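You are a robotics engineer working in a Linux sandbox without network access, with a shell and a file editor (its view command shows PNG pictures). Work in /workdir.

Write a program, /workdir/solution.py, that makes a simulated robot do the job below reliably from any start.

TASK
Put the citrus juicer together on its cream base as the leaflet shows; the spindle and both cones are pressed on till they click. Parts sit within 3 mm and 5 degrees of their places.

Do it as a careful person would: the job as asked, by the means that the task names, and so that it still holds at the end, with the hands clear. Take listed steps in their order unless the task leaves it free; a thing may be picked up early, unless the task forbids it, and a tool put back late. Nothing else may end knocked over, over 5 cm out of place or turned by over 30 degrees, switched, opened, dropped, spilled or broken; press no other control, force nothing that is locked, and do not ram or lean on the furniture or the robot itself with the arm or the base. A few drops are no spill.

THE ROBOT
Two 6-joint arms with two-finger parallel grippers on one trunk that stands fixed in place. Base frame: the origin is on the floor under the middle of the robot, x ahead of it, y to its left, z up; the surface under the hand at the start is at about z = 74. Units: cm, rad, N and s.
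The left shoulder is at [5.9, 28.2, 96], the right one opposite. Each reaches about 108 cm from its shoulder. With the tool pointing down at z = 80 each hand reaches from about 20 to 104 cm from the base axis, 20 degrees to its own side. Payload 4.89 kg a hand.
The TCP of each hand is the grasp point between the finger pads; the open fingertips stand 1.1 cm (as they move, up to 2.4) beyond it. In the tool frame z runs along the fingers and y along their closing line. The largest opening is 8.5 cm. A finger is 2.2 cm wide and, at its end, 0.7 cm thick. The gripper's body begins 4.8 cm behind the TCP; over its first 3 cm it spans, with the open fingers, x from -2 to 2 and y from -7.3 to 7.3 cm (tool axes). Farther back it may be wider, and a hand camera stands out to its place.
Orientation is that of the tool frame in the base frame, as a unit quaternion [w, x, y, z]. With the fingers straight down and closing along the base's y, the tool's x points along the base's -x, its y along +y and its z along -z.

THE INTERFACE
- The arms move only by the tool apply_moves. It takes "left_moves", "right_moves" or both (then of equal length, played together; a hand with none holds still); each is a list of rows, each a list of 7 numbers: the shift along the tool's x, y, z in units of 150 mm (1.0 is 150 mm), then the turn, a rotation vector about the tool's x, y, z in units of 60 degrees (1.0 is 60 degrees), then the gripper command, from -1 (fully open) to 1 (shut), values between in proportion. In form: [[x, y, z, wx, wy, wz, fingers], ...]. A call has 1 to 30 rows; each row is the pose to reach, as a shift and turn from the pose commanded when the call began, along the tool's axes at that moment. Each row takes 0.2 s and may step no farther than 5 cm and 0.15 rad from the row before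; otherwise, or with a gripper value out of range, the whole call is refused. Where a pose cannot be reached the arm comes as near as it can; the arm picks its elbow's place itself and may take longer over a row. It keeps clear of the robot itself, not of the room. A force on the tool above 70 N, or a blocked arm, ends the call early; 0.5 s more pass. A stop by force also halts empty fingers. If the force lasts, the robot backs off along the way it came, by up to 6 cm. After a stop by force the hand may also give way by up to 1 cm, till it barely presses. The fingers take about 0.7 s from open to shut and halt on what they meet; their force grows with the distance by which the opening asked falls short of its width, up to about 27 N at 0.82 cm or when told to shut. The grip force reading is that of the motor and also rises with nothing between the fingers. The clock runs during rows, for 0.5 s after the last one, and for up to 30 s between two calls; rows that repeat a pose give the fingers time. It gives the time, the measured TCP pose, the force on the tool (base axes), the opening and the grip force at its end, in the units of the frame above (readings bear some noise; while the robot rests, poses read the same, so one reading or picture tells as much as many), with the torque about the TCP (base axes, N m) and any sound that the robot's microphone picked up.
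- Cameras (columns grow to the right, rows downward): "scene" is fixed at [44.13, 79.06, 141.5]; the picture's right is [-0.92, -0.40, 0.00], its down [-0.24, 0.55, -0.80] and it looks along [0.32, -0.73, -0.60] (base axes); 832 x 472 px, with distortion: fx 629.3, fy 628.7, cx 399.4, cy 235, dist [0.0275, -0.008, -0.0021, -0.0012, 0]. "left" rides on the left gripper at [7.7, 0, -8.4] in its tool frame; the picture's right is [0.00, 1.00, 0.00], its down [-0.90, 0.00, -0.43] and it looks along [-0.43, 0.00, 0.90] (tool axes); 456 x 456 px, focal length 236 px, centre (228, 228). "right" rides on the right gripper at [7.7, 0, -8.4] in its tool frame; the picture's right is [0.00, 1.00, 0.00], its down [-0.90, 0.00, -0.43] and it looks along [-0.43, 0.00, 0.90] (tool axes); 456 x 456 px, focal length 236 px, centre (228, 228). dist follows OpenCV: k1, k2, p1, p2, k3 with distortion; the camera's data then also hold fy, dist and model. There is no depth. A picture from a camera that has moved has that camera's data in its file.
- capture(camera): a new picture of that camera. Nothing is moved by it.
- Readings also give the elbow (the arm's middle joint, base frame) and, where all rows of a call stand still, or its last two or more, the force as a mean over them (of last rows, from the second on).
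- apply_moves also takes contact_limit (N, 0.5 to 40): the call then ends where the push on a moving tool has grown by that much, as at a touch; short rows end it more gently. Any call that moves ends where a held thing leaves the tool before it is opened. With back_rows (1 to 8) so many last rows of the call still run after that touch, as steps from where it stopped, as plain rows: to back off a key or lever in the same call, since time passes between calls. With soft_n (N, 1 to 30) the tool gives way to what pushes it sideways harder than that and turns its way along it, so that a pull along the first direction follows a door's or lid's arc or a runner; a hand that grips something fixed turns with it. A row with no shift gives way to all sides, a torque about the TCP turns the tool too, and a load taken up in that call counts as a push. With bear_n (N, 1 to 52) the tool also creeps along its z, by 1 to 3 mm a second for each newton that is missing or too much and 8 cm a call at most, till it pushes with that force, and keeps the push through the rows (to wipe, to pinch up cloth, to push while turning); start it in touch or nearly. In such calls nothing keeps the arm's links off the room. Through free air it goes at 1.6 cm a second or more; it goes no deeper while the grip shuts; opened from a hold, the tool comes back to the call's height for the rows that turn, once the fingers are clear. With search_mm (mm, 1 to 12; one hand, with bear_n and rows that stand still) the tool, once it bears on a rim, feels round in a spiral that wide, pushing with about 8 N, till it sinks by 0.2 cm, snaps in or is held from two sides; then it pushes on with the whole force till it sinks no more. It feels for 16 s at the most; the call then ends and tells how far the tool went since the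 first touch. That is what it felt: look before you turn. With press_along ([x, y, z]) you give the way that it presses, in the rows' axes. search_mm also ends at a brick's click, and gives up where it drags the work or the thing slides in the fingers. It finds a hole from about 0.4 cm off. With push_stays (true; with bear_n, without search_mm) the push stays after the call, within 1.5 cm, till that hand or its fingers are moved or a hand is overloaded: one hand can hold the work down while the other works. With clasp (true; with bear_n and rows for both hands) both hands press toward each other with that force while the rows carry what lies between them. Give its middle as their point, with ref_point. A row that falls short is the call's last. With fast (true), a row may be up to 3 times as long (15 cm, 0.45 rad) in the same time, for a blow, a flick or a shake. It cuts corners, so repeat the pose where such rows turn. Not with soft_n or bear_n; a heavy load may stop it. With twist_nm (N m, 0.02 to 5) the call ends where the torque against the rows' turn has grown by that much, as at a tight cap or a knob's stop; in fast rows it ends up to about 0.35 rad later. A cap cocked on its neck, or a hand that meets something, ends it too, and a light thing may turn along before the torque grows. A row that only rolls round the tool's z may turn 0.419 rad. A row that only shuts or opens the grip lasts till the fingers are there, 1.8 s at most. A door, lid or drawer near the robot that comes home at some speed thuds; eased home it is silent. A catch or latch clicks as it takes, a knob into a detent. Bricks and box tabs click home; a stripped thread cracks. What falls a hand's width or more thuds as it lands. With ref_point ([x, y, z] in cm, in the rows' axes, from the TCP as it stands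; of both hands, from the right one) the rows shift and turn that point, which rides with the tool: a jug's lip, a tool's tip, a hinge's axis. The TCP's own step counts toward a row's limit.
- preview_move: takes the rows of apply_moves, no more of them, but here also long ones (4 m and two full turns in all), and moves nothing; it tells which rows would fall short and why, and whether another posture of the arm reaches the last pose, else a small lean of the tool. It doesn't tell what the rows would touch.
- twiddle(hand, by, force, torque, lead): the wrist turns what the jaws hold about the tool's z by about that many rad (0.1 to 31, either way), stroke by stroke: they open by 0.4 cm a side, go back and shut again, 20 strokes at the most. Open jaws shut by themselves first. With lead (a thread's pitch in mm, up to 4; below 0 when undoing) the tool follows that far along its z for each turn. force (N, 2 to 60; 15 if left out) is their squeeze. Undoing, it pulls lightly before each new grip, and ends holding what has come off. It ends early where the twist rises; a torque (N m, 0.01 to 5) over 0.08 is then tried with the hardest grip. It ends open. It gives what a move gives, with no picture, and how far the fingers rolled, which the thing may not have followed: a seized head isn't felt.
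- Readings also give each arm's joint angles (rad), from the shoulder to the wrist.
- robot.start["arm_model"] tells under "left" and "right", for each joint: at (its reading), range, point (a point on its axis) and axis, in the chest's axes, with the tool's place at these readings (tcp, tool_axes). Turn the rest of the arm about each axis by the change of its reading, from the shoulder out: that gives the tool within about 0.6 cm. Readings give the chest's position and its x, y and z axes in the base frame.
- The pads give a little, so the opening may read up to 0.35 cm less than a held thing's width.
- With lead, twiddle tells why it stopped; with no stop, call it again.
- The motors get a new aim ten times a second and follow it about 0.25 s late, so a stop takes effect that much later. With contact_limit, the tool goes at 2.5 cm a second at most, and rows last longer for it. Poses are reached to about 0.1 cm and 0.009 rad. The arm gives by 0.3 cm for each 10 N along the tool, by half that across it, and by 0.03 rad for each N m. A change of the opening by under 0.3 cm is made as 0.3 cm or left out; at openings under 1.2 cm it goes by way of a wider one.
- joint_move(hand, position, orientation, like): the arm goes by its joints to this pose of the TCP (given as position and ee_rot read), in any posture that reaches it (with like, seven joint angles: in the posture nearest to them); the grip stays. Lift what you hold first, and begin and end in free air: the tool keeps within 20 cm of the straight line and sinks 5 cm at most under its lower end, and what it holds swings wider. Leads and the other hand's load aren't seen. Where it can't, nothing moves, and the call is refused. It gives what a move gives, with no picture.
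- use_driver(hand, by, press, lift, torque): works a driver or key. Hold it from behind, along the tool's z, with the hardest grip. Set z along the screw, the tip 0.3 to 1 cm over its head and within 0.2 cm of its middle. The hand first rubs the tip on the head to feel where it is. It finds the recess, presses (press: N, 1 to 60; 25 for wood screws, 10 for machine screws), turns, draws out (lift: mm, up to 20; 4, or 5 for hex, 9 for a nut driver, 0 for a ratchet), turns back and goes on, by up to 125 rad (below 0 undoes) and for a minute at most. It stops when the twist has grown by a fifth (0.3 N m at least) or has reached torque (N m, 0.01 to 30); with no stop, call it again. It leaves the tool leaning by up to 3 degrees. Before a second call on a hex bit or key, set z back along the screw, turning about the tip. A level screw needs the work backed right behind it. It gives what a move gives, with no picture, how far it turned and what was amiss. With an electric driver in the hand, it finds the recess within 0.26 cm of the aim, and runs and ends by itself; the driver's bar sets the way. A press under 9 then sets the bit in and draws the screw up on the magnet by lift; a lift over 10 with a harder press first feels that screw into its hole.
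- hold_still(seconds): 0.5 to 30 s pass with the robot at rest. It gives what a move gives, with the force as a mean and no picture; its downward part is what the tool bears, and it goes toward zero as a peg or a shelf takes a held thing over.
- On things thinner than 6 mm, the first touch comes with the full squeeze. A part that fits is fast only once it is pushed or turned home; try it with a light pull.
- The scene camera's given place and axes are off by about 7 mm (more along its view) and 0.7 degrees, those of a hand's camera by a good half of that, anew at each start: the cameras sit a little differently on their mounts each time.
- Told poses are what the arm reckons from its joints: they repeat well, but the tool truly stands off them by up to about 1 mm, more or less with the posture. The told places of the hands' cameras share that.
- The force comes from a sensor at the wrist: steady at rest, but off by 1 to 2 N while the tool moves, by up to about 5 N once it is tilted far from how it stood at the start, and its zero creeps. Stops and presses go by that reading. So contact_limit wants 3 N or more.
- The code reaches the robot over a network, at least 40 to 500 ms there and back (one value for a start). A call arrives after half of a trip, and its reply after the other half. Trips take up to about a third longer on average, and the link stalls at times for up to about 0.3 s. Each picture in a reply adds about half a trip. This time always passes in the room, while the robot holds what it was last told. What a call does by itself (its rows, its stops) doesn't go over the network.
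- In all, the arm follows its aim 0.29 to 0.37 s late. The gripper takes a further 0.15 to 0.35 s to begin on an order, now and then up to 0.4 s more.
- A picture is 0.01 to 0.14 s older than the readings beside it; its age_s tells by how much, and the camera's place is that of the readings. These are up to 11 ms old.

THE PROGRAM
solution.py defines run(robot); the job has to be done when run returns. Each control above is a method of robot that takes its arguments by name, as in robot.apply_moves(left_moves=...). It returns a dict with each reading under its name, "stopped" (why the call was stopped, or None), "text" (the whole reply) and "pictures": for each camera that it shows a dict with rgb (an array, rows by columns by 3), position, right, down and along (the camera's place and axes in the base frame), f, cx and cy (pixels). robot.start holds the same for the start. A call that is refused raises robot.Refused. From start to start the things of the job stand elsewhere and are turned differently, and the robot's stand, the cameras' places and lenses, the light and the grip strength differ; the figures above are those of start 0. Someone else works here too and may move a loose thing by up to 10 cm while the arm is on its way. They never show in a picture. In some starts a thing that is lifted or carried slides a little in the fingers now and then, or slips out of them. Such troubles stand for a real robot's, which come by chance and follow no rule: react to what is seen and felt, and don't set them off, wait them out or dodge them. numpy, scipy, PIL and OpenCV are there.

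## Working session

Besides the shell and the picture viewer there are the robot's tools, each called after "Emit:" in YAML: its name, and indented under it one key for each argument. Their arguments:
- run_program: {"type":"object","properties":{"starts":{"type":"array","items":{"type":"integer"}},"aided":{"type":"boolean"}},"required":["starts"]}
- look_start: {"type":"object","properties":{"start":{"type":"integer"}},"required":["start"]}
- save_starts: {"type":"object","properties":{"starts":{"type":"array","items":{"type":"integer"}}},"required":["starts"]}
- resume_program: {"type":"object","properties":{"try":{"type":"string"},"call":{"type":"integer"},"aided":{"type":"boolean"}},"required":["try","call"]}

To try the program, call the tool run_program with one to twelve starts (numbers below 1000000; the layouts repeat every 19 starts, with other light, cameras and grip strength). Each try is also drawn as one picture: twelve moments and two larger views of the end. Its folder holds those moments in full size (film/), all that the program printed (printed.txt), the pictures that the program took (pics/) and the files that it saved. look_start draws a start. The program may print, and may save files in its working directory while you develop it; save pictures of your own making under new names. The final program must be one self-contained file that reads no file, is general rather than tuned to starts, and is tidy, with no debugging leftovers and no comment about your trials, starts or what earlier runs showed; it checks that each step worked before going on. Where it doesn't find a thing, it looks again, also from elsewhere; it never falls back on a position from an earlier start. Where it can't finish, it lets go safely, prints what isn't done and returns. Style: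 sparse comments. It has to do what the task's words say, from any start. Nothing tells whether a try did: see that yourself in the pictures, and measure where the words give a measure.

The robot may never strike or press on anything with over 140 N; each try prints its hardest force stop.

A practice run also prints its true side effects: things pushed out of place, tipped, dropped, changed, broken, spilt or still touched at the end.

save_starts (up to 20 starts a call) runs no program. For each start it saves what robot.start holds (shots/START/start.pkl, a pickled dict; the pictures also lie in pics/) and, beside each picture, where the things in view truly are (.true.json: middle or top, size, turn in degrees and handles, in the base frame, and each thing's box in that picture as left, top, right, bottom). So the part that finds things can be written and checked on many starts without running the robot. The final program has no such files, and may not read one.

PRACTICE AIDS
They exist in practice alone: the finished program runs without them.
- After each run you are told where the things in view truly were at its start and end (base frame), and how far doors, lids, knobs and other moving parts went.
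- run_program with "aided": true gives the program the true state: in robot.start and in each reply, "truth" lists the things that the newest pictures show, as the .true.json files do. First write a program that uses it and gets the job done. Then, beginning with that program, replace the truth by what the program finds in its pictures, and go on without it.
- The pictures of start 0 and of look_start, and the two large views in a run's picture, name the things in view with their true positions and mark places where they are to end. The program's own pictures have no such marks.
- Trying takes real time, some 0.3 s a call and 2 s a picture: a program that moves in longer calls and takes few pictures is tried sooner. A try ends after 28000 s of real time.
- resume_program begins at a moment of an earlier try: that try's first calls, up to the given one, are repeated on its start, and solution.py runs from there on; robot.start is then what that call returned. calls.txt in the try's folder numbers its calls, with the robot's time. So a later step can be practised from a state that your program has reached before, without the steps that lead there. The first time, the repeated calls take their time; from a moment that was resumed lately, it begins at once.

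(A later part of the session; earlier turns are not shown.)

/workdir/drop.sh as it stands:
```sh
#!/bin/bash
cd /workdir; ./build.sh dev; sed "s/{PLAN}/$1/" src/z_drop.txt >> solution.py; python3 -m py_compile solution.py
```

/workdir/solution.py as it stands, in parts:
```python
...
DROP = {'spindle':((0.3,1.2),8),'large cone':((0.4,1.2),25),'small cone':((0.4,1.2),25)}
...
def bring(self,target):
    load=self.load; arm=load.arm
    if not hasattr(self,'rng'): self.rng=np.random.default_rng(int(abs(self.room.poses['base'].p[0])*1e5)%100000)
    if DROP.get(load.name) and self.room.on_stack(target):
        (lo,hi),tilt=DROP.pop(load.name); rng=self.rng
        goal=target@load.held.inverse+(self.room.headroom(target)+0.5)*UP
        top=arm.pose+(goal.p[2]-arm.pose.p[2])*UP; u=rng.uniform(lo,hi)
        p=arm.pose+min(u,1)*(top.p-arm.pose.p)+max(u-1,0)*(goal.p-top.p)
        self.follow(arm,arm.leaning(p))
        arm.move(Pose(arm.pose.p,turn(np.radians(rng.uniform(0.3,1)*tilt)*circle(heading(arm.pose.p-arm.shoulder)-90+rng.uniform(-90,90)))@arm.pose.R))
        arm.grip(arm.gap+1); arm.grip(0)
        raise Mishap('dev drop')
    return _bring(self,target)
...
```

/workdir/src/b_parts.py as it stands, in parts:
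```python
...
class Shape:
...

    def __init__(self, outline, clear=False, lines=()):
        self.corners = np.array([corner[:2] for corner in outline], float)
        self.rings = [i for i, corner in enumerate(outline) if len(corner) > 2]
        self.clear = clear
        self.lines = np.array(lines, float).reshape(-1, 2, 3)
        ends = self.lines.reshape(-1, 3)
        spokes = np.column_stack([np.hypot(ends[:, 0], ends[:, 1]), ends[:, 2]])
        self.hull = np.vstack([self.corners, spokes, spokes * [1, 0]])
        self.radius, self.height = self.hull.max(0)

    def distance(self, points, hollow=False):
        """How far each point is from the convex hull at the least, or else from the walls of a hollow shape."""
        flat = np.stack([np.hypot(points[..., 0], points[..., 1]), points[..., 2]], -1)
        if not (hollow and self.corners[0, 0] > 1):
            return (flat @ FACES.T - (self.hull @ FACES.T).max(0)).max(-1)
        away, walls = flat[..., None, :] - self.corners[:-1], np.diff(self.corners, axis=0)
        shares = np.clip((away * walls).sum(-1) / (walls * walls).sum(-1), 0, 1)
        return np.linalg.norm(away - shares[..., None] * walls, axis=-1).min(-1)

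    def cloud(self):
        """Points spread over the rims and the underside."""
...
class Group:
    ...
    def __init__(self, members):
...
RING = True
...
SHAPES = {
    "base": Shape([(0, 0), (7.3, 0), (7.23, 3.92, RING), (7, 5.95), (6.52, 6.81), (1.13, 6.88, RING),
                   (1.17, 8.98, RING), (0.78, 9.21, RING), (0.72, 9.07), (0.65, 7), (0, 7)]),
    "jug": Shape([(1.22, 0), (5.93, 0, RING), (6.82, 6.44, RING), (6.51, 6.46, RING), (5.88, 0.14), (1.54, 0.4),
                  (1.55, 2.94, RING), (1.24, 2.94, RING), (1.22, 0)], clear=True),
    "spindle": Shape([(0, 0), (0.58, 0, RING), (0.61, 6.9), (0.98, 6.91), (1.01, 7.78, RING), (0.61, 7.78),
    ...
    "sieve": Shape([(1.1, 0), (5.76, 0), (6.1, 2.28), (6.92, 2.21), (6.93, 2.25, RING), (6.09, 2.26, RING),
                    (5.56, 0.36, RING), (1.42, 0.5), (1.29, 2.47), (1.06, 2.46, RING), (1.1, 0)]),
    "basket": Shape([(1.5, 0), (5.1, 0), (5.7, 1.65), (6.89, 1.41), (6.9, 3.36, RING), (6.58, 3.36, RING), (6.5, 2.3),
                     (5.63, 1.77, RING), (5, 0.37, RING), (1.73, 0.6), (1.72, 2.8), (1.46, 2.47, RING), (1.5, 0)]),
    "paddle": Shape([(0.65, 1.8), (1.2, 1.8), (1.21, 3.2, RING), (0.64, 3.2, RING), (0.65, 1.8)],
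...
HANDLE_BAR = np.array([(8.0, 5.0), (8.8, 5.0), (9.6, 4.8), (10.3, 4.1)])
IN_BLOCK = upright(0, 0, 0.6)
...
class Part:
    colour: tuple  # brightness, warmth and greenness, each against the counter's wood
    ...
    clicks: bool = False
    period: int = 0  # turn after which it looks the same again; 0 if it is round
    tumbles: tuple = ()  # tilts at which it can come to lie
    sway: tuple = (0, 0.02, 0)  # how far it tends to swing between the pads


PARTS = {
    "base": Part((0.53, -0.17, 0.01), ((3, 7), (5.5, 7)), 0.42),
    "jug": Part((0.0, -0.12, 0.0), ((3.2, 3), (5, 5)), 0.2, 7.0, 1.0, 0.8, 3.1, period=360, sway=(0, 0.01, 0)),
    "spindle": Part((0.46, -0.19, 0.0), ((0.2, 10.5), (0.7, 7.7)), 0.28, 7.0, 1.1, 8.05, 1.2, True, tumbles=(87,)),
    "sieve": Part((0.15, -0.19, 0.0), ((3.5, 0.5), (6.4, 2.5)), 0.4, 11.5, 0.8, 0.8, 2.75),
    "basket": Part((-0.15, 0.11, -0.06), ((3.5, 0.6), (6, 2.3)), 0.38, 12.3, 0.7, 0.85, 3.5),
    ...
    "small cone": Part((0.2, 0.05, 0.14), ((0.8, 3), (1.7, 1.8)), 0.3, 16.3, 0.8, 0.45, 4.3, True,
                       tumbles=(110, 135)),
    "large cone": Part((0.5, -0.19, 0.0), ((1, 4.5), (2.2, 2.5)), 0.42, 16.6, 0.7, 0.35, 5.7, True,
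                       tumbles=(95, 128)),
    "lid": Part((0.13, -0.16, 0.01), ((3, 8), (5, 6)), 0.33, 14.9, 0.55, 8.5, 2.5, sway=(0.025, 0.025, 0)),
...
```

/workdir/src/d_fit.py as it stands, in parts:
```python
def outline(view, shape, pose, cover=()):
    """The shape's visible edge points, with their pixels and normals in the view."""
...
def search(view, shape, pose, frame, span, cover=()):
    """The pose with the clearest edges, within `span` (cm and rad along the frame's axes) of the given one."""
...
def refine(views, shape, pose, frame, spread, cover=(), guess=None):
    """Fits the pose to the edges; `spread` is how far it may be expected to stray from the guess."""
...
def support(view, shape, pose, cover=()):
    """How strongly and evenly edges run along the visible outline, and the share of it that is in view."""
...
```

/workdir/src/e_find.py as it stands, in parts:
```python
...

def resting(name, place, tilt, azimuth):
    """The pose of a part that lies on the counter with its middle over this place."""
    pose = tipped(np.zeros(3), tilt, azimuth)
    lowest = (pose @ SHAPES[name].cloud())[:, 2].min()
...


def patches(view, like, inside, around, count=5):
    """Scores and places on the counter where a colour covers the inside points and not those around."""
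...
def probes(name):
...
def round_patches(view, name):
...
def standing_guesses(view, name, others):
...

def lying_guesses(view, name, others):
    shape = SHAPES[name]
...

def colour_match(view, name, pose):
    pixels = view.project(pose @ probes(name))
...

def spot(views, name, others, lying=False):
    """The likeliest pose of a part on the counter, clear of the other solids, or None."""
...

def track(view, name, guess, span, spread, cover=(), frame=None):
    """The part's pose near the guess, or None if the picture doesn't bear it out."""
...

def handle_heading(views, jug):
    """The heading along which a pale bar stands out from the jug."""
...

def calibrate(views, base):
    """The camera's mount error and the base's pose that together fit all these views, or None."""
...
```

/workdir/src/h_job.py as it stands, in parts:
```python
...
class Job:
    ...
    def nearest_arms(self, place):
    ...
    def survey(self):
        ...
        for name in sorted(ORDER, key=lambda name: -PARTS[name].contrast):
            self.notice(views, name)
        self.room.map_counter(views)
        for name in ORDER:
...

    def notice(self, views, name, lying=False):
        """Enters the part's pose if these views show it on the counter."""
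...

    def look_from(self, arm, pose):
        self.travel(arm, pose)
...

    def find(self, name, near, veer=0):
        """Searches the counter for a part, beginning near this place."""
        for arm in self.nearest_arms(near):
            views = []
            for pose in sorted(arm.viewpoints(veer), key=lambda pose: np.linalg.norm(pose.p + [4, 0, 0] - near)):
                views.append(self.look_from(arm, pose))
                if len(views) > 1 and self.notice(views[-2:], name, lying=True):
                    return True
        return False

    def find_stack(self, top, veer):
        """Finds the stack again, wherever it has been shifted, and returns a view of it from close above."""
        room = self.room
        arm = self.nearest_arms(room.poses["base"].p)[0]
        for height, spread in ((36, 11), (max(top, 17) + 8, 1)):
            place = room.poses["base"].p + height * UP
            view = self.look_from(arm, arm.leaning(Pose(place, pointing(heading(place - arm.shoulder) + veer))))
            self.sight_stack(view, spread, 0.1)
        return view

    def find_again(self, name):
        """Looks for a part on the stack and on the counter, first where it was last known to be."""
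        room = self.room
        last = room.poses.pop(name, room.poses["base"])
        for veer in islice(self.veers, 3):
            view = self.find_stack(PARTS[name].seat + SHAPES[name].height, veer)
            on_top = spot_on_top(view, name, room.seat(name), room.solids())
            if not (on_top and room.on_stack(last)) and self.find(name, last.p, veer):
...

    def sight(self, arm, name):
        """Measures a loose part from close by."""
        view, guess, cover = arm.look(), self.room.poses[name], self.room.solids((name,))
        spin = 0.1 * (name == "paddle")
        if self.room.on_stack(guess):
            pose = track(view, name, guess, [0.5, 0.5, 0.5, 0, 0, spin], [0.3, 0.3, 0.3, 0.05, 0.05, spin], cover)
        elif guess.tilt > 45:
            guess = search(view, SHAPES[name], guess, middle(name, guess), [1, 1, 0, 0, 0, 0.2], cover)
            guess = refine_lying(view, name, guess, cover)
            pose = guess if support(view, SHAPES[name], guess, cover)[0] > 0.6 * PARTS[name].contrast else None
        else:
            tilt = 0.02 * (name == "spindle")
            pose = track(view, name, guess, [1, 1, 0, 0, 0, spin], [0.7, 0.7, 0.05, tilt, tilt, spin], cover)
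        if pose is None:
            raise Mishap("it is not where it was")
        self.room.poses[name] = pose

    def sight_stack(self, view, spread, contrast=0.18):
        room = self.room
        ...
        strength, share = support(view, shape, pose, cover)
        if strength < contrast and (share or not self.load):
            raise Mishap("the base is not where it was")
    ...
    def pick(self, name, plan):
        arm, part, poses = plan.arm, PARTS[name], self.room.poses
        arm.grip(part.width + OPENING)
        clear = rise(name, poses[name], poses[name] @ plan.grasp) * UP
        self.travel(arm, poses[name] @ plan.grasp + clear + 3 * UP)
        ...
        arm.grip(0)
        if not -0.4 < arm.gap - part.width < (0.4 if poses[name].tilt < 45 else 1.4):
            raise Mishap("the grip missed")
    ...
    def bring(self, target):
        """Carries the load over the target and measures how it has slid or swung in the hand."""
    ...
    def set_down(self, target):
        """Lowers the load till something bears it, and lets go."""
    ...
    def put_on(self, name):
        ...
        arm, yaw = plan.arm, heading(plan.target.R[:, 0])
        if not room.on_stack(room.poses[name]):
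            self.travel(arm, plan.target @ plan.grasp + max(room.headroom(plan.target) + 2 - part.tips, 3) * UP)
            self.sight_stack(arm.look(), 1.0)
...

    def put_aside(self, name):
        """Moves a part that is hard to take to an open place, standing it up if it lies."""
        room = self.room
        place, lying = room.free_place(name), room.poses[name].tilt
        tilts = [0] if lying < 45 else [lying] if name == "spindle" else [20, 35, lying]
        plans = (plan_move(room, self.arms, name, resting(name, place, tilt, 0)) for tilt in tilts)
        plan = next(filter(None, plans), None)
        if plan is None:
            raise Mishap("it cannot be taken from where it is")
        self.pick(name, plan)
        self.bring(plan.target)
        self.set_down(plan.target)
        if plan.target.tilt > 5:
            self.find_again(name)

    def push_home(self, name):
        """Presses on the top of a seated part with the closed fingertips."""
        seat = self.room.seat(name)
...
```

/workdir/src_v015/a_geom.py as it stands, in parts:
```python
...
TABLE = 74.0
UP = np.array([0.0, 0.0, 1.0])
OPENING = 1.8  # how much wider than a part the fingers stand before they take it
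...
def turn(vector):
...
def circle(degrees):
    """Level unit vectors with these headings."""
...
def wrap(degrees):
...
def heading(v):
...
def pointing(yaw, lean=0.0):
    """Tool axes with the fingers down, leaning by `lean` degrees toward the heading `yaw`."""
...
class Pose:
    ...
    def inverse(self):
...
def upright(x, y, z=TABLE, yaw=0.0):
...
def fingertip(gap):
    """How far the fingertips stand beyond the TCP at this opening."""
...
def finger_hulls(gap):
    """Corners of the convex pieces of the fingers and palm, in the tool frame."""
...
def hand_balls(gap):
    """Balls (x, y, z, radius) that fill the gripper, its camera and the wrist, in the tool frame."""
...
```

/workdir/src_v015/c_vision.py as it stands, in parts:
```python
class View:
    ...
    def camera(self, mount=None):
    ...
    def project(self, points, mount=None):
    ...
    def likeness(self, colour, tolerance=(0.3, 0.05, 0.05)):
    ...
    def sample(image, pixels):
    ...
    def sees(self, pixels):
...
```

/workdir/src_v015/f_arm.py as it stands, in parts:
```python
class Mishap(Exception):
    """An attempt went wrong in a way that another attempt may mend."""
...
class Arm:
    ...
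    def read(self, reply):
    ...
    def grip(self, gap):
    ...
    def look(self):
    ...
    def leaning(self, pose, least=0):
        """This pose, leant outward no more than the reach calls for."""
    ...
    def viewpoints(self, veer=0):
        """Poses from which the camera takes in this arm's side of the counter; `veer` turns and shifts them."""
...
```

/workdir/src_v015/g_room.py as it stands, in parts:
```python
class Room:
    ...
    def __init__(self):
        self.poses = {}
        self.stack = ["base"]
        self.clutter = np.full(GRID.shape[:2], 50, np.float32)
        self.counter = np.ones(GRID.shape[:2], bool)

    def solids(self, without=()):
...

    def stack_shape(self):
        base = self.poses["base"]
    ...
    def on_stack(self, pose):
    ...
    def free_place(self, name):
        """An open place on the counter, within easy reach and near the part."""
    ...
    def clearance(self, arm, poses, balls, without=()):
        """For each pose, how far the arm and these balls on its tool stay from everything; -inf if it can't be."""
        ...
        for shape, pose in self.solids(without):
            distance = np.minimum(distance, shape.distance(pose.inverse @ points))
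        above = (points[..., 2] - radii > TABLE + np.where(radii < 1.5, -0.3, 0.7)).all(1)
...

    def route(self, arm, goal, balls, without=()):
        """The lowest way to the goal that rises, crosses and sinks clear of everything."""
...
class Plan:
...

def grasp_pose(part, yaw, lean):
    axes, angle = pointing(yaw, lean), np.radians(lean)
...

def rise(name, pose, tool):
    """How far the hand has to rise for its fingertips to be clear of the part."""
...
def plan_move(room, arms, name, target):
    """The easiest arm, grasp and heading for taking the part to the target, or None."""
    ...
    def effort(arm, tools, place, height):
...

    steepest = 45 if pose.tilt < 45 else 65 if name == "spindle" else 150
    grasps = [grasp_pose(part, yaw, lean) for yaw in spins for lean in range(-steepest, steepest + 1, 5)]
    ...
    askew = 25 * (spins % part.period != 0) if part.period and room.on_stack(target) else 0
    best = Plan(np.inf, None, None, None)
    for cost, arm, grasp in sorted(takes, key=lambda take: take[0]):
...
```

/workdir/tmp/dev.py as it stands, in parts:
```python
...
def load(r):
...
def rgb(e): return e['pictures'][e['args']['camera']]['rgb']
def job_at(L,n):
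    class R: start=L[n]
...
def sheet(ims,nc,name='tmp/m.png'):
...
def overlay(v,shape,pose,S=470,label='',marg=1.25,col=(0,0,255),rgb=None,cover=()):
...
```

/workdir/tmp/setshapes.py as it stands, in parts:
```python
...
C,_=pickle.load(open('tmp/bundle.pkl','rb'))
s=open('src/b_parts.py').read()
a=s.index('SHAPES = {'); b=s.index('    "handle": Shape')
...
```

```bash
cd /workdir && cat > tmp/ed.py <<'EOF'
def sub(path, a, b, n=1):
    s=open(path).read(); assert s.count(a)==n,(path,a,s.count(a)); open(path,'w').write(s.replace(a,b))
def between(path,a,b,new):
    s=open(path).read(); i=s.index(a); j=s.index(b,i) if b else len(s); open(path,'w').write(s[:i]+new+s[j:])
EOF
python3 - <<'EOF'
exec(open('tmp/ed.py').read())
p='src/b_parts.py'
sub(p,'def __init__(self, outline, clear=False, lines=()):','def __init__(self, outline, clear=False, bowl=False, lines=()):')
sub(p,'        self.clear = clear\n','        self.clear, self.bowl = clear, bowl\n')
sub(p,'''    def distance(self, points, hollow=False):
        """How far each point is from the convex hull at the least, or else from the walls of a hollow shape."""''','''    def distance(self, points, hollow=False):
        """How far each point is from the convex hull at the least; with `hollow`, from the walls of a bowl."""''')
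sub(p,'if not (hollow and self.corners[0, 0] > 1):','if not (hollow and self.bowl):')
sub(p,'(1.22, 0)], clear=True),','(1.22, 0)], clear=True, bowl=True),')
sub(p,'(1.1, 0)]),','(1.1, 0)], bowl=True),')
sub(p,'(1.46, 2.47, RING), (1.5, 0)]),','(1.46, 2.47, RING), (1.5, 0)],\n                    bowl=True),')
sub(p,'tumbles: tuple = ()  # tilts at which it can come to lie','tumbles: tuple = (10, 22)  # tilts at which it can come to lie or lean')
sub(p,'True, tumbles=(87,)),','True,\n                    tumbles=(55, 70, 87, 105, 120)),')
sub(p,'tumbles=(110, 135)','tumbles=(25, 110, 135)')
sub(p,'tumbles=(95, 128)','tumbles=(25, 95, 128)')

p='src/e_find.py'
between(p,'def lying_guesses(','def colour_match(','''def bars(view):
    """Places and headings on the counter where a bar of the spindle's colour lies."""
    like, found = view.likeness(PARTS["spindle"].colour), []
    for azimuth in range(0, 180, 10):
        bar = np.linspace(-4.5, 4.5, 5)[:, None] * circle(azimuth) + UP
        around = np.vstack([bar + side * circle(azimuth + 90) for side in (-2, 2)])
        found += [(score, place, azimuth) for score, place in patches(view, like, bar, around, 2)]
    best = []
    for _, place, azimuth in sorted(found, key=lambda bar: -bar[0]):
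        if all(np.linalg.norm(place - other) > 3 for other, _ in best):
            best.append((place, azimuth))
    return best


def askew_guesses(view, name, others):
    """Poses of a part that has toppled, or that leans on something."""
    shape = SHAPES[name]
    if name == "spindle":
        starts = [(place, (azimuth, azimuth + 180)) for place, azimuth in bars(view)]
    else:
        starts = [(place, range(0, 360, 30)) for place in round_patches(view, name)]
    for place, azimuths in starts[:3]:
        poses = [resting(name, place, tilt, azimuth) for tilt, azimuth in product(PARTS[name].tumbles, azimuths)]
        poses = [search(view, shape, pose, middle(name, pose), [2, 2, 0, 0, 0, 0.26], others) for pose in poses]
        for pose in sorted(poses, key=lambda pose: -support(view, shape, pose, others)[0])[:4]:
            yield refine_askew([view], name, pose, others)


def middle(name, pose):
    return upright(*pose @ (SHAPES[name].height / 2 * UP), heading(pose.R[:, 2]))


def refine_askew(views, name, pose, cover):
    frame, spin = Pose(middle(name, pose).p, pose.R), 0.2 * (name == "paddle")
    return refine(views, SHAPES[name], pose, frame, [1, 1, 1, 0.2, 0.2, spin], cover)


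''')
between(p,'def spot(','def track(','''def merit(views, name, pose, others, strength, share):
    colour = min(colour_match(view, name, pose) for view in views)
    if strength < PARTS[name].contrast or share < 0.55 or colour < 0.2:
        return 0.0
    points = pose @ np.vstack([SHAPES[name].cloud(), SHAPES[name].height / 2 * UP])
    fits_in = pose.tilt > 0 and SHAPES[name].radius < 5
    if points[:, 2].min() < TABLE - 0.7 or any(shape.distance(place.inverse @ points, fits_in).min() < -1
                                               for shape, place in others):
        return 0.0
    return strength * share * min(colour, 0.5)


def best_of(scored):
    score, pose = max(scored, key=lambda item: item[0], default=(0, None))
    return pose if score > 0 else None


def spot(views, name, others):
    """The likeliest pose of a part that stands on the counter, clear of the other solids, or None."""
    return best_of([(merit([view], name, pose, others, strength, share), pose)
                    for view in views for pose, strength, share in standing_guesses(view, name, others)])


def spot_askew(views, name, others):
    """The likeliest pose of a part that lies or leans somewhere in all of these views, or None."""
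    poses = [refine_askew(views, name, pose, others) for view in views for pose in askew_guesses(view, name, others)]
    return best_of([(merit(views, name, pose, others, *joint_support(views, name, pose, others)), pose)
                    for pose in poses])


def joint_support(views, name, pose, others):
    return np.min([support(view, SHAPES[name], pose, others) for view in views], 0)


''')
between(p,'def handle_heading(','def calibrate(','''def with_handle(views, jug):
    """The jug's pose, turned to where a pale bar stands out from it."""
    headings = np.arange(0, 360, 2.0)
    bar = HANDLE_BAR[:, :1] * circle(headings)[:, None] + HANDLE_BAR[:, 1:] * UP
    points = jug @ (bar + np.array([-1.3, 0, 1.3])[:, None, None, None] * circle(headings + 90)[:, None])
    score = 0
    for view in views:
        pixels = view.project(points)
        left, centre, right = np.where(view.sees(pixels), view.sample(view.colour, pixels)[..., 1], np.nan)
        paler = np.nan_to_num(np.clip(np.fmin(left, right) - centre, 0, 0.1))
        score += paler.mean(1) + paler.min(1)
    return jug @ upright(0, 0, 0, headings[np.argmax(score + np.roll(score, 1) + np.roll(score, -1))])


''')

p='src/h_job.py'
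sub(p,'''            self.notice(views, name)
        self.room.map_counter''','''            self.enter(views, name, spot(views, name, self.room.around(name)))
        self.room.map_counter''')
between(p,'    def notice(','    def look_from(','''    def enter(self, views, name, pose):
        """Notes where a part was seen, if it was."""
        if pose is None:
            return False
        if name == "spindle" and pose.tilt < 20:
            self.room.poses["block"] = pose @ IN_BLOCK.inverse
        self.room.poses[name] = with_handle(views, pose) if name == "jug" else pose
        return True

''')
between(p,'    def find(self','    def find_stack(','''    def find(self, name, near, veer=0):
        """Searches the counter for a part, beginning near this place."""
        room = self.room
        for arm in self.nearest_arms(near):
            views = []
            for pose in sorted(arm.viewpoints(veer), key=lambda pose: np.linalg.norm(pose.p + [4, 0, 0] - near)):
                views = [self.look_from(arm, pose)] + views[:1]
                rough = spot(views, name, room.around(name)) or spot_askew(views[:1], name, room.solids())
                if len(views) > 1 and self.enter(views, name, rough) and self.examine(name, veer):
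                    return True
        return False

    def examine(self, name, veer):
        """Makes sure of how a part rests, with two looks from close by."""
        room = self.room
        place = middle(name, room.poses[name]).p
        arm = self.nearest_arms(place)[0]
        views = [self.look_from(arm, room.vantage(arm, place, 10 + SHAPES[name].radius, veer + side))
                 for side in (-40, 40)]
        del room.poses[name]
        standing, askew = spot(views, name, room.around(name)), spot_askew(views, name, room.solids())
        if standing and askew:
            upright_fit, askew_fit = (joint_support(views, name, pose, room.solids())[0] for pose in (standing, askew))
            standing = standing if askew.tilt < 3 or askew_fit < 1.15 * upright_fit else None
        return self.enter(views, name, standing or askew)

''')
between(p,'    def sight(self','    def sight_stack(','''    def sight(self, arm, name):
        """Measures a loose part from close by."""
        view, guess, cover = arm.look(), self.room.poses[name], self.room.solids((name,))
        spin = 0.1 * (name == "paddle")
        if guess.tilt > 3 or self.room.on_stack(guess):
            guess = search(view, SHAPES[name], guess, middle(name, guess), [0.8, 0.8, 0, 0, 0, 0.1], cover)
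            frame = Pose(middle(name, guess).p, guess.R)
            pose = track(view, name, guess, np.zeros(6), [0.3, 0.3, 0.3, 0.05, 0.05, spin], cover, frame)
        else:
            tilt = 0.02 * (name == "spindle")
            pose = track(view, name, guess, [1, 1, 0, 0, 0, spin], [0.7, 0.7, 0.05, tilt, tilt, spin], cover)
        if pose is None:
            raise Mishap("it is not where it was")
        self.room.poses[name] = pose

''')
sub(p,'''        if not -0.4 < arm.gap - part.width < (0.4 if poses[name].tilt < 45 else 1.4):''','''        if not -0.4 < arm.gap - part.width < (1.4 if name == "small cone" and poses[name].tilt > 45 else 0.4):''')
sub(p,'''        if not room.on_stack(room.poses[name]):
            self.travel''','''        if not room.on_stack(room.poses[name]) and (plan.target @ plan.grasp).tilt > 140:
            self.travel''')
sub(p,'''        if strength < contrast and (share or not self.load):''','''        if strength < contrast and (share > 0.3 or not self.load):''')
between(p,'    def put_aside(','    def push_home(','''    def put_aside(self, name):
        """Moves a part that is hard to take to an open place, and leaves it upright or else handy to take."""
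        room = self.room
        place, tilt = room.free_place(name), room.poses[name].tilt
        toward = heading(self.nearest_arms(place)[0].shoulder - place)
        tilts = [87] if name == "spindle" else [0] if tilt < 45 else [20, 35, tilt]
        plans = (plan_move(room, self.arms, name, resting(name, place, tilt, toward)) for tilt in tilts)
        plan = next(filter(None, plans), None)
        if plan is None:
            raise Mishap("it cannot be taken from where it is")
        self.pick(name, plan)
        self.bring(plan.target)
        self.set_down(plan.target)
        if plan.target.tilt > 5:
            self.find_again(name)

''')
sub(p,'''        arm.grip(part.width + OPENING)
        clear =''','''        self.room.tried.append((name, poses[name] @ plan.grasp))
        arm.grip(part.width + OPENING)
        clear =''')

p='src/g_room.py'
sub(p,'''        self.stack = ["base"]
''','''        self.stack = ["base"]
        self.tried = []  # grasps made so far, each as a part's name and the tool's pose
''')
sub(p,'''    def stack_shape(self):''','''    def around(self, name):
        """The solids beside a part that stands as it was laid out."""
        return self.solids((name, "block") if name == "spindle" else (name,))

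    def stack_shape(self):''')
sub(p,'shape.distance(pose.inverse @ points))','shape.distance(pose.inverse @ points, hollow=True))')
sub(p,'''    def route(self, arm''','''    def vantage(self, arm, place, height, veer):
        """The lowest clear pose over a place, from this height on."""
        axes = pointing(heading(place - arm.shoulder) + veer)
        poses = [arm.leaning(Pose(place + z * UP, axes)) for z in np.arange(height, 42, 2)]
        return poses[np.argmax(self.clearance(arm, poses, hand_balls(8.5)) > 2)]

    def route(self, arm''')
between(p,'def grasp_pose(','def rise(','''def grasps_of(name, pose):
    """Ways to take a part as it rests, with the fingers closing level, each as the tool's pose in the part's frame."""
    part, lying = PARTS[name], pose.tilt > 45
    yaws = heading(pose.inverse.R @ UP) + np.array([0, 180]) if pose.tilt > 8 else np.arange(0, 360, 10)
    leans = range(-150, 151, 5) if lying else range(-45, 46, 5)
    for tips in (part.tips, 1, 4) if lying and name == "spindle" else (part.tips,):
        for yaw, lean in product(yaws, leans):
            axes, angle = pointing(yaw, lean), np.radians(lean)
            height = tips + 1.1 * abs(np.sin(angle)) + 0.8 * max(np.cos(angle), 0)
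            tool = pose @ Pose(height * UP - (fingertip(part.width) - 0.8) * axes[:, 2], axes)
            lowest = (tool @ np.vstack(finger_hulls(part.width)[:2]))[:, 2].min()
            if tool.tilt > 114 and (tips == part.tips or tool.tilt > 160):
                yield pose.inverse @ (tool + max(TABLE + 0.2 - lowest, 0) * UP)


''')
between(p,'    steepest = 45 if','    best = Plan(np.inf','''    def repeats(tool):
        return sum(other == name and np.linalg.norm(tool.p - old.p) < 2 and np.trace(tool.R.T @ old.R) > 2.9
                   for other, old in room.tried)

    grasps = [grasp for grasp in grasps_of(name, pose) if (target @ grasp).tilt > 114
              and (grasp.p[2] > part.tips or not room.on_stack(target))]
    if not grasps:
        return None
    tools = [pose @ grasp for grasp in grasps]
    height = rise(name, pose, max(tools, key=lambda tool: tool.tilt)) + 3
    takes = [(cost + 5 * repeats(tool), arm, grasp) for arm in arms
             for cost, tool, grasp in zip(effort(arm, tools, pose, height), tools, grasps)]
    targets = [Pose(target.p, turn(np.radians(spin) * UP) @ target.R) for spin in spins]
    askew = np.abs(wrap(spins)) / 3 * (target.tilt > 45)
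    if part.period and room.on_stack(target):
        askew = 25 * (spins % part.period != 0)
''')
EOF
grep -n "notice\|handle_heading\|refine_lying\|overlaps" src/*.py tmp/surveys.py
```

```text
tmp/surveys.py:9:    for nm in sorted(ORDER,key=lambda n:-PARTS[n].contrast): j.notice(V,nm)
```

```bash
cd /workdir && python3 - <<'EOF'
exec(open('tmp/ed.py').read())
p='src/h_job.py'
between(p,'''            views = []
            for pose in sorted(arm.viewpoints''','''                    return True
        return False

    def examine''','''            for pose in sorted(arm.viewpoints(veer), key=lambda pose: np.linalg.norm(pose.p + [4, 0, 0] - near)):
                views = [self.look_from(arm, pose)]
                rough = spot(views, name, room.around(name)) or spot_askew(views, name, room.solids())
                if self.enter(views, name, rough) and self.examine(name, veer):
''')
p='src/g_room.py'
sub(p,'if pose.tilt > 8 else np.arange','if lying else np.arange')
sub(p,'''    part, lying = PARTS[name], pose.tilt > 45
''','''    part, lying = PARTS[name], pose.tilt > 45
    pads = np.vstack(finger_hulls(part.width)[:2])
''')
sub(p,'''            lowest = (tool @ np.vstack(finger_hulls(part.width)[:2]))[:, 2].min()
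''','')
sub(p,'max(TABLE + 0.2 - lowest, 0)','max(TABLE + 0.2 - (tool @ pads)[:, 2].min(), 0)')
sub(p,'Ways to take a part as it rests, with the fingers closing level, each as','Ways to take a part as it rests, each as')
sub('tmp/surveys.py','j.notice(V,nm)','j.enter(V,nm,spot(V,nm,room.around(nm)))')
p='src/z_drop.txt'
sub(p,"(lo,hi),tilt=DROP.pop(load.name); rng=self.rng","(lo,hi),tilt,*n=DROP.pop(load.name); rng=self.rng\n        if n and n[0]>1: DROP[load.name]=((lo,hi),tilt,n[0]-1)")
sub(p,"if DROP.get(load.name) and self.room.on_stack(target):","if DROP.get(load.name) and self.room.on_stack(target) and load.origin.tilt<20:")
EOF
cat > tmp/askew.py <<'EOF'
exec(open('/workdir/tmp/dev.py').read())
import time
for r in sys.argv[1:]:
  L=load(r); last=None
  for i,e in enumerate(L[:-1]):
    k=e['part']
    if e['call']=='capture' and 'find' in e['stack'] and k:
        t=e['T'][k]; key=(k,tuple(t['centre']),tuple(tool(e,e['args']['camera']).p.round(-1)))
        if key in globals().setdefault('done',set()): continue
        done.add(key)
        j=job_at(L,i); room=j.room; room.poses.pop(k,None); V=[view(e)]; t0=time.time()
        s=spot(V,k,room.around(k)); a=spot_askew(V,k,room.solids())
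        f=lambda p: p and (middle(k,p).p, round(p.tilt), round(joint_support(V,k,p,room.solids())[0],2))
        print(r,i,k,np.array(t['centre']),t['tilt'],'|',f(s),f(a),f'{time.time()-t0:.0f}s',flush=True)
EOF
timeout 550 python3 tmp/askew.py 016_start38 016_start39 016_start40 016_start41 012_start0 013_start1
```

```text
016_start38 112 spindle [78.  31.  74.9] 87 | None (array([77.79, 31.03, 75.32]), 87, np.float64(0.42)) 2s
016_start38 115 spindle [78.  31.  74.9] 87 | None (array([78.13, 31.17, 75.34]), 90, np.float64(0.39)) 3s
016_start38 126 spindle [78.  31.  74.9] 87 | None None 2s
016_start38 129 spindle [78.  31.  74.9] 87 | None (array([78.26, 31.22, 74.74]), 82, np.float64(0.39)) 2s
016_start38 140 spindle [78.  31.  74.9] 87 | None (array([78.42, 31.02, 75.53]), 103, np.float64(0.33)) 2s
016_start38 143 spindle [78.  31.  74.9] 87 | None None 2s
016_start38 207 spindle [78.  31.  74.9] 87 | None (array([77.83, 29.89, 76.85]), 119, np.float64(0.38)) 2s
016_start38 282 spindle [78.  31.  74.9] 87 | None None 2s
016_start38 285 spindle [78.  31.  74.9] 87 | None (array([77.58, 30.83, 75.9 ]), 89, np.float64(0.39)) 2s
016_start39 94 spindle [63.7 45.5 74.9] 87 | None (array([63.68, 45.53, 75.32]), 90, np.float64(0.43)) 2s
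016_start39 97 spindle [63.7 45.5 74.9] 87 | None None 2s
016_start39 119 spindle [63.7 45.5 74.9] 87 | None (array([63.26, 45.77, 75.8 ]), 106, np.float64(0.33)) 2s
016_start39 122 spindle [63.7 45.5 74.9] 87 | None (array([63.55, 45.85, 74.47]), 85, np.float64(0.48)) 2s
016_start39 144 spindle [63.7 45.5 74.9] 87 | None (array([63.33, 45.83, 76.76]), 117, np.float64(0.36)) 2s
016_start39 147 spindle [63.7 45.5 74.9] 87 | None None 2s
016_start40 101 spindle [68.3  9.9 74.9] 87 | None None 2s
016_start40 103 spindle [68.3  9.9 74.9] 87 | None (array([68.42,  9.65, 74.71]), 89, np.float64(0.39)) 2s
016_start40 115 spindle [68.3  9.9 74.9] 87 | None None 2s
016_start40 117 spindle [68.3  9.9 74.9] 87 | None None 2s
016_start40 120 spindle [68.3  9.9 74.9] 87 | None (array([68.36,  9.91, 74.96]), 83, np.float64(0.4)) 2s
016_start40 149 spindle [68.3  9.9 74.9] 87 | None None 2s
016_start40 155 spindle [68.3  9.9 74.9] 87 | None (array([105.26, -11.87,  78.4 ]), 63, np.float64(0.41)) 2s
016_start41 113 spindle [73.  41.7 77.1] 119 | None None 2s
016_start41 116 spindle [73.  41.7 77.1] 119 | None (array([72.89, 41.75, 76.73]), 117, np.float64(0.4)) 2s
016_start41 153 spindle [73.  41.5 77.1] 118 | None None 2s
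016_start41 156 spindle [73.  41.5 77.1] 118 | None (array([71.03, 41.14, 77.43]), 53, np.float64(0.29)) 2s
016_start41 159 spindle [73.  41.5 77.1] 118 | None (array([109.91,   3.6 ,  75.83]), 94, np.float64(0.3)) 2s
016_start41 162 spindle [73.  41.5 77.1] 118 | None None 2s
016_start41 167 spindle [73.  41.5 77.1] 118 | None None 2s
016_start41 170 spindle [73.  41.5 77.1] 118 | None None 3s
016_start41 173 spindle [73.  41.5 77.1] 118 | None None 2s
016_start41 176 spindle [73.  41.5 77.1] 118 | None None 2s
016_start41 186 spindle [73.  41.5 77.1] 118 | None (array([119.33,  39.38,  77.63]), 124, np.float64(0.29)) 2s
016_start41 189 spindle [73.  41.5 77.1] 118 | None (array([72.79, 41.43, 76.97]), 116, np.float64(0.39)) 2s
016_start41 227 spindle [73.  41.3 77.1] 119 | None None 2s
016_start41 230 spindle [73.  41.3 77.1] 119 | None (array([71.62, 41.53, 77.06]), 56, np.float64(0.37)) 2s
016_start41 267 spindle [72.9 41.2 77. ] 118 | None None 2s
016_start41 270 spindle [72.9 41.2 77. ] 118 | None None 2s
016_start41 273 spindle [72.9 41.2 77. ] 118 | None (array([110.02,   3.56,  75.71]), 95, np.float64(0.3)) 2s
016_start41 276 spindle [72.9 41.2 77. ] 118 | None None 2s
016_start41 281 spindle [72.9 41.2 77. ] 118 | None None 2s
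016_start41 284 spindle [72.9 41.2 77. ] 118 | None None 2s
016_start41 287 spindle [72.9 41.2 77. ] 118 | None None 2s
016_start41 290 spindle [72.9 41.2 77. ] 118 | None None 2s
016_start41 300 spindle [72.9 41.2 77. ] 118 | None None 2s
016_start41 303 spindle [72.9 41.2 77. ] 118 | None (array([72.9 , 41.16, 76.61]), 113, np.float64(0.37)) 2s
016_start41 341 spindle [71.6 36.1 74.9] 87 | None None 2s
016_start41 344 spindle [71.6 36.1 74.9] 87 | None None 2s
016_start41 347 spindle [71.6 36.1 74.9] 87 | None None 3s
016_start41 350 spindle [71.6 36.1 74.9] 87 | None (array([71.24, 35.92, 75.55]), 97, np.float64(0.33)) 2s
016_start41 355 spindle [71.6 36.1 74.9] 87 | None None 2s
016_start41 358 spindle [71.6 36.1 74.9] 87 | None (array([88.52,  5.88, 76.4 ]), 74, np.float64(0.49)) 2s
016_start41 368 spindle [71.6 36.1 74.9] 87 | None (array([110.11,   3.59,  75.57]), 95, np.float64(0.3)) 2s
016_start41 370 spindle [71.6 36.1 74.9] 87 | None None 2s
016_start41 524 small cone [64.5  1.8 75.8] 0 | (array([64.42,  1.74, 75.88]), 0, np.float64(0.6)) (array([64.03,  2.22, 76.31]), 20, np.float64(0.67)) 1s
016_start41 527 small cone [64.5  1.8 75.8] 0 | (array([64.32,  1.77, 75.88]), 0, np.float64(0.61)) (array([64.58,  2.29, 76.04]), 20, np.float64(0.66)) 2s
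016_start41 588 large cone [100.1  27.5  76.3] 125 | (array([101.11,  26.71,  76.83]), 0, np.float64(0.69)) (array([99.62, 27.68, 76.79]), 91, np.float64(0.81)) 4s
016_start41 590 large cone [100.1  27.5  76.3] 125 | (array([100.91,  27.31,  76.83]), 0, np.float64(0.71)) None 3s
012_start0 50 large cone [90.  11.4 76.8] 0 | (array([89.99, 11.52, 76.83]), 0, np.float64(0.83)) (array([88.78, 11.59, 77.75]), 29, np.float64(0.82)) 3s
012_start0 52 large cone [90.  11.4 76.8] 0 | (array([89.95, 11.54, 76.83]), 0, np.float64(0.8)) (array([89.36, 12.31, 77.62]), 16, np.float64(0.81)) 3s
012_start0 71 jug [86.7 27.4 77.2] 0 | (array([86.79, 29.76, 77.23]), 0, np.float64(0.45)) (array([86.79, 29.75, 77.28]), 1, np.float64(0.46)) 5s
012_start0 73 jug [86.7 27.4 77.2] 0 | (array([86.81, 29.76, 77.23]), 0, np.float64(0.47)) (array([86.81, 29.78, 77.21]), 1, np.float64(0.47)) 5s
012_start0 93 jug [86.2 29.1 77.2] 0 | (array([86.3 , 31.36, 77.23]), 0, np.float64(0.44)) (array([86.27, 31.36, 77.34]), 0, np.float64(0.44)) 5s
012_start0 95 jug [86.2 29.1 77.2] 0 | (array([86.3 , 31.38, 77.23]), 0, np.float64(0.44)) (array([85.98, 31.05, 78.  ]), 2, np.float64(0.45)) 6s
012_start0 208 spindle [78.6 41.6 76.6] 67 | None None 2s
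012_start0 211 spindle [78.6 41.6 76.6] 67 | None None 2s
012_start0 213 spindle [78.6 41.6 76.6] 67 | None None 3s
012_start0 216 spindle [78.6 41.6 76.6] 67 | None None 2s
012_start0 221 spindle [78.6 41.6 76.6] 67 | None None 2s
012_start0 224 spindle [78.6 41.6 76.6] 67 | None (array([117.05,  41.9 ,  76.21]), 104, np.float64(0.3)) 2s
013_start1 225 large cone [83.4 21.4 76.3] 125 | None None 3s
013_start1 227 large cone [83.4 21.4 76.3] 125 | (array([83.22, 20.34, 76.83]), 0, np.float64(0.54)) None 3s
```

```bash
cd /workdir && cat > tmp/crop.py <<'EOF'
# crop.py RUN n n .. : enlarged crops round the true place of the current part
exec(open('/workdir/tmp/dev.py').read())
ims=[]
for a in sys.argv[1:]:
    if not a.isdigit(): L=load(a); continue
    i=int(a)
    while L[i]['call']!='capture': i+=1
    e=L[i]; v=view(e); k=e['part']; c=np.array(e['T'][k]['centre']); u=v.project(c); d=np.linalg.norm(c-v.camera().p); S=300; s=S/(2.6*max(SHAPES[k].radius,SHAPES[k].height/2)+2)*d/v.focal
    M=np.array([[-s,0,S/2+s*u[0]],[0,-s,S/2+s*u[1]]]); im=cv2.warpAffine(np.ascontiguousarray(rgb(e)[...,::-1]),M,(S,S),flags=cv2.INTER_CUBIC)
    P=L[min(i+1,len(L)-1)]['poses']
    if k in P and os.environ.get('O'):
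        for p in outline(v,SHAPES[k],Pose(*P[k]))[1]@M[:,:2].T+M[:,2]: cv2.circle(im,tuple(int(x*16) for x in p),12,(0,0,255),-1,cv2.LINE_AA,4)
    cv2.putText(im,f"{i} {e['T'][k]['tilt']}",(4,14),0,0.5,(0,255,255),1); ims.append(im)
sheet(ims,min(4,len(ims)))
EOF
timeout 200 python3 tmp/crop.py 016_start38 112 126 143 016_start39 97 016_start40 101 115 016_start41 113 153 588 590 012_start0 208 211
```

```text
(no output)
```

View /workdir/tmp/m.png

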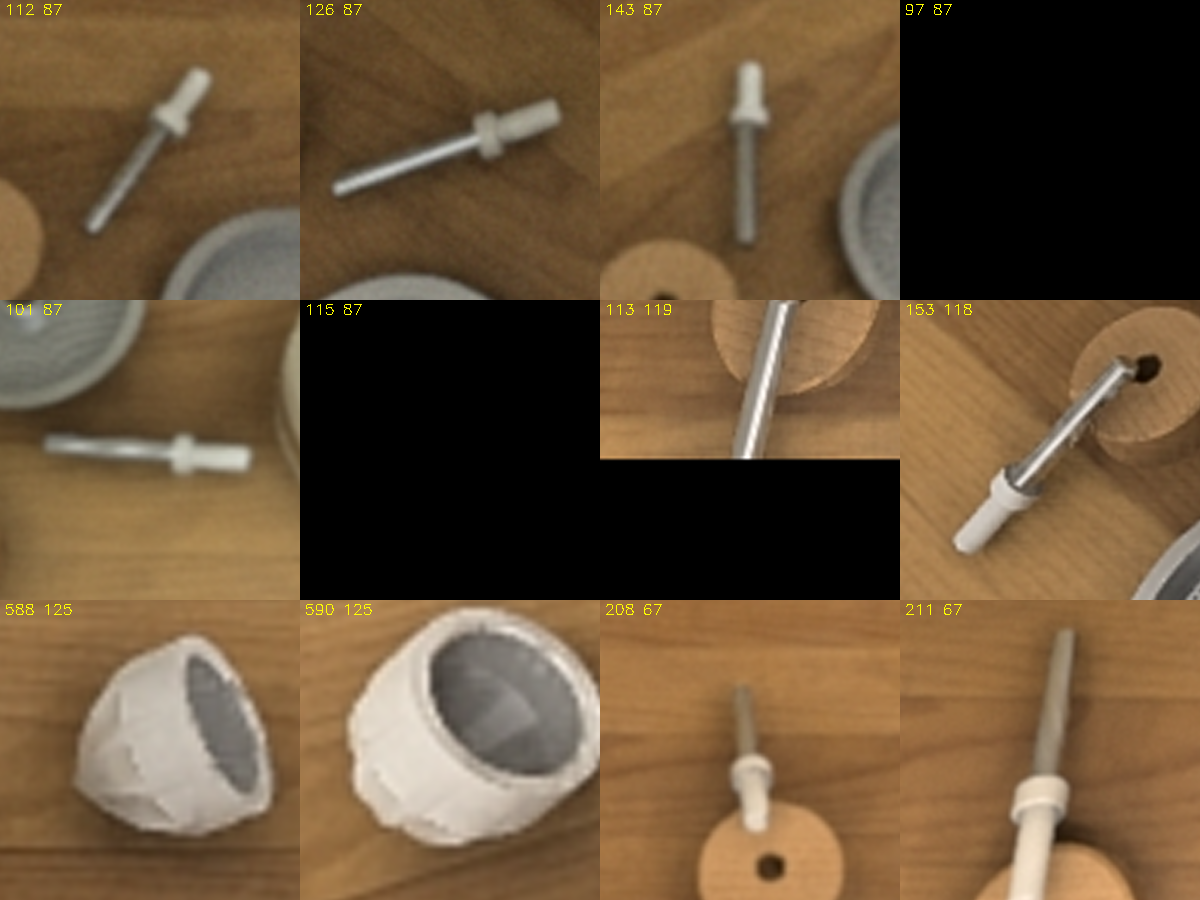

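```bash
cd /workdir && python3 - <<'EOF'
exec(open('tmp/ed.py').read())
p='src/e_find.py'
sub(p,'''view.likeness(PARTS["spindle"].colour), []''','''view.likeness(PARTS["spindle"].colour, ANY_SHADE), []''')
sub(p,'''

def resting(''','''ANY_SHADE = (0.8, 0.06, 0.05)  # colour tolerance for a part whose lit side is not known


def resting(''')
between(p,'def refine_askew(','def merit(','''def refine_askew(views, name, pose, cover):
    """One view tells little about height and tilt, so those are kept nearly as guessed."""
    slack = 1.0 if len(views) > 1 else 0.15
    return refine(views, SHAPES[name], pose, middle(name, pose), [1, 1, slack, slack / 4, slack / 4, 0.2], cover)


def colour_match(view, name, pose):
    pixels = view.project(pose @ probes(name))
    seen = view.sees(pixels)
    like = view.likeness(PARTS[name].colour, ANY_SHADE) if pose.tilt > 45 else view.likeness(PARTS[name].colour)
    return view.sample(like, pixels)[seen].mean() if seen.sum() > 3 else 0.0


''')
EOF
cat > tmp/cone.py <<'EOF'
exec(open('/workdir/tmp/dev.py').read())
ims=[]
for r,i in (('016_start41',588),('016_start41',590),('013_start1',225),('013_start1',227)):
    L=load(r); e=L[i]; k=e['part']; v=view(e); t=e['T'][k]; sh=SHAPES[k]
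    P=[resting(k,np.array(t['centre']),t['tilt'],az) for az in range(0,360,15)]
    P=[search(v,sh,p,middle(k,p),[1,1,0,0,0,.13]) for p in P]; p=max(P,key=lambda p:support(v,sh,p)[0]); q=refine_askew([v],k,p,())
    print(t,middle(k,q).p,q.tilt,heading(q.R[:,2]),support(v,sh,q))
    ims.append(overlay(v,sh,q,S=350,rgb=rgb(e),marg=1.4))
sheet(ims,4)
EOF
timeout 300 python3 tmp/cone.py | cut -c1-400
```

```text
{'name': 'large cone', 'centre': [100.1, 27.5, 76.3], 'size': [5.6, 5.6, 5.6], 'yaw': 14.0, 'tilt': 125, 'foot_top_z': [71.7, 80.8]} [99.98 27.62 76.23] 124.9778758616857 92.10536117709218 (np.float64(0.7825315975297065), np.float64(1.0))
{'name': 'large cone', 'centre': [100.1, 27.5, 76.3], 'size': [5.6, 5.6, 5.6], 'yaw': 14.0, 'tilt': 125, 'foot_top_z': [71.7, 80.8]} [100.06  27.68  76.22] 125.24309214280511 90.70037847640916 (np.float64(0.8237286779441746), np.float64(1.0))
{'name': 'large cone', 'centre': [83.4, 21.4, 76.3], 'size': [5.6, 5.6, 5.6], 'yaw': -24.0, 'tilt': 125, 'foot_top_z': [71.5, 81.0]} [83.38 21.41 76.23] 125.61938856351652 45.61740537299165 (np.float64(0.41617495680526617), np.float64(1.0))
{'name': 'large cone', 'centre': [83.4, 21.4, 76.3], 'size': [5.6, 5.6, 5.6], 'yaw': -24.0, 'tilt': 125, 'foot_top_z': [71.5, 81.0]} [83.39 21.41 76.27] 125.44021045025558 45.71579019140346 (np.float64(0.7131008793949152), np.float64(1.0))
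```

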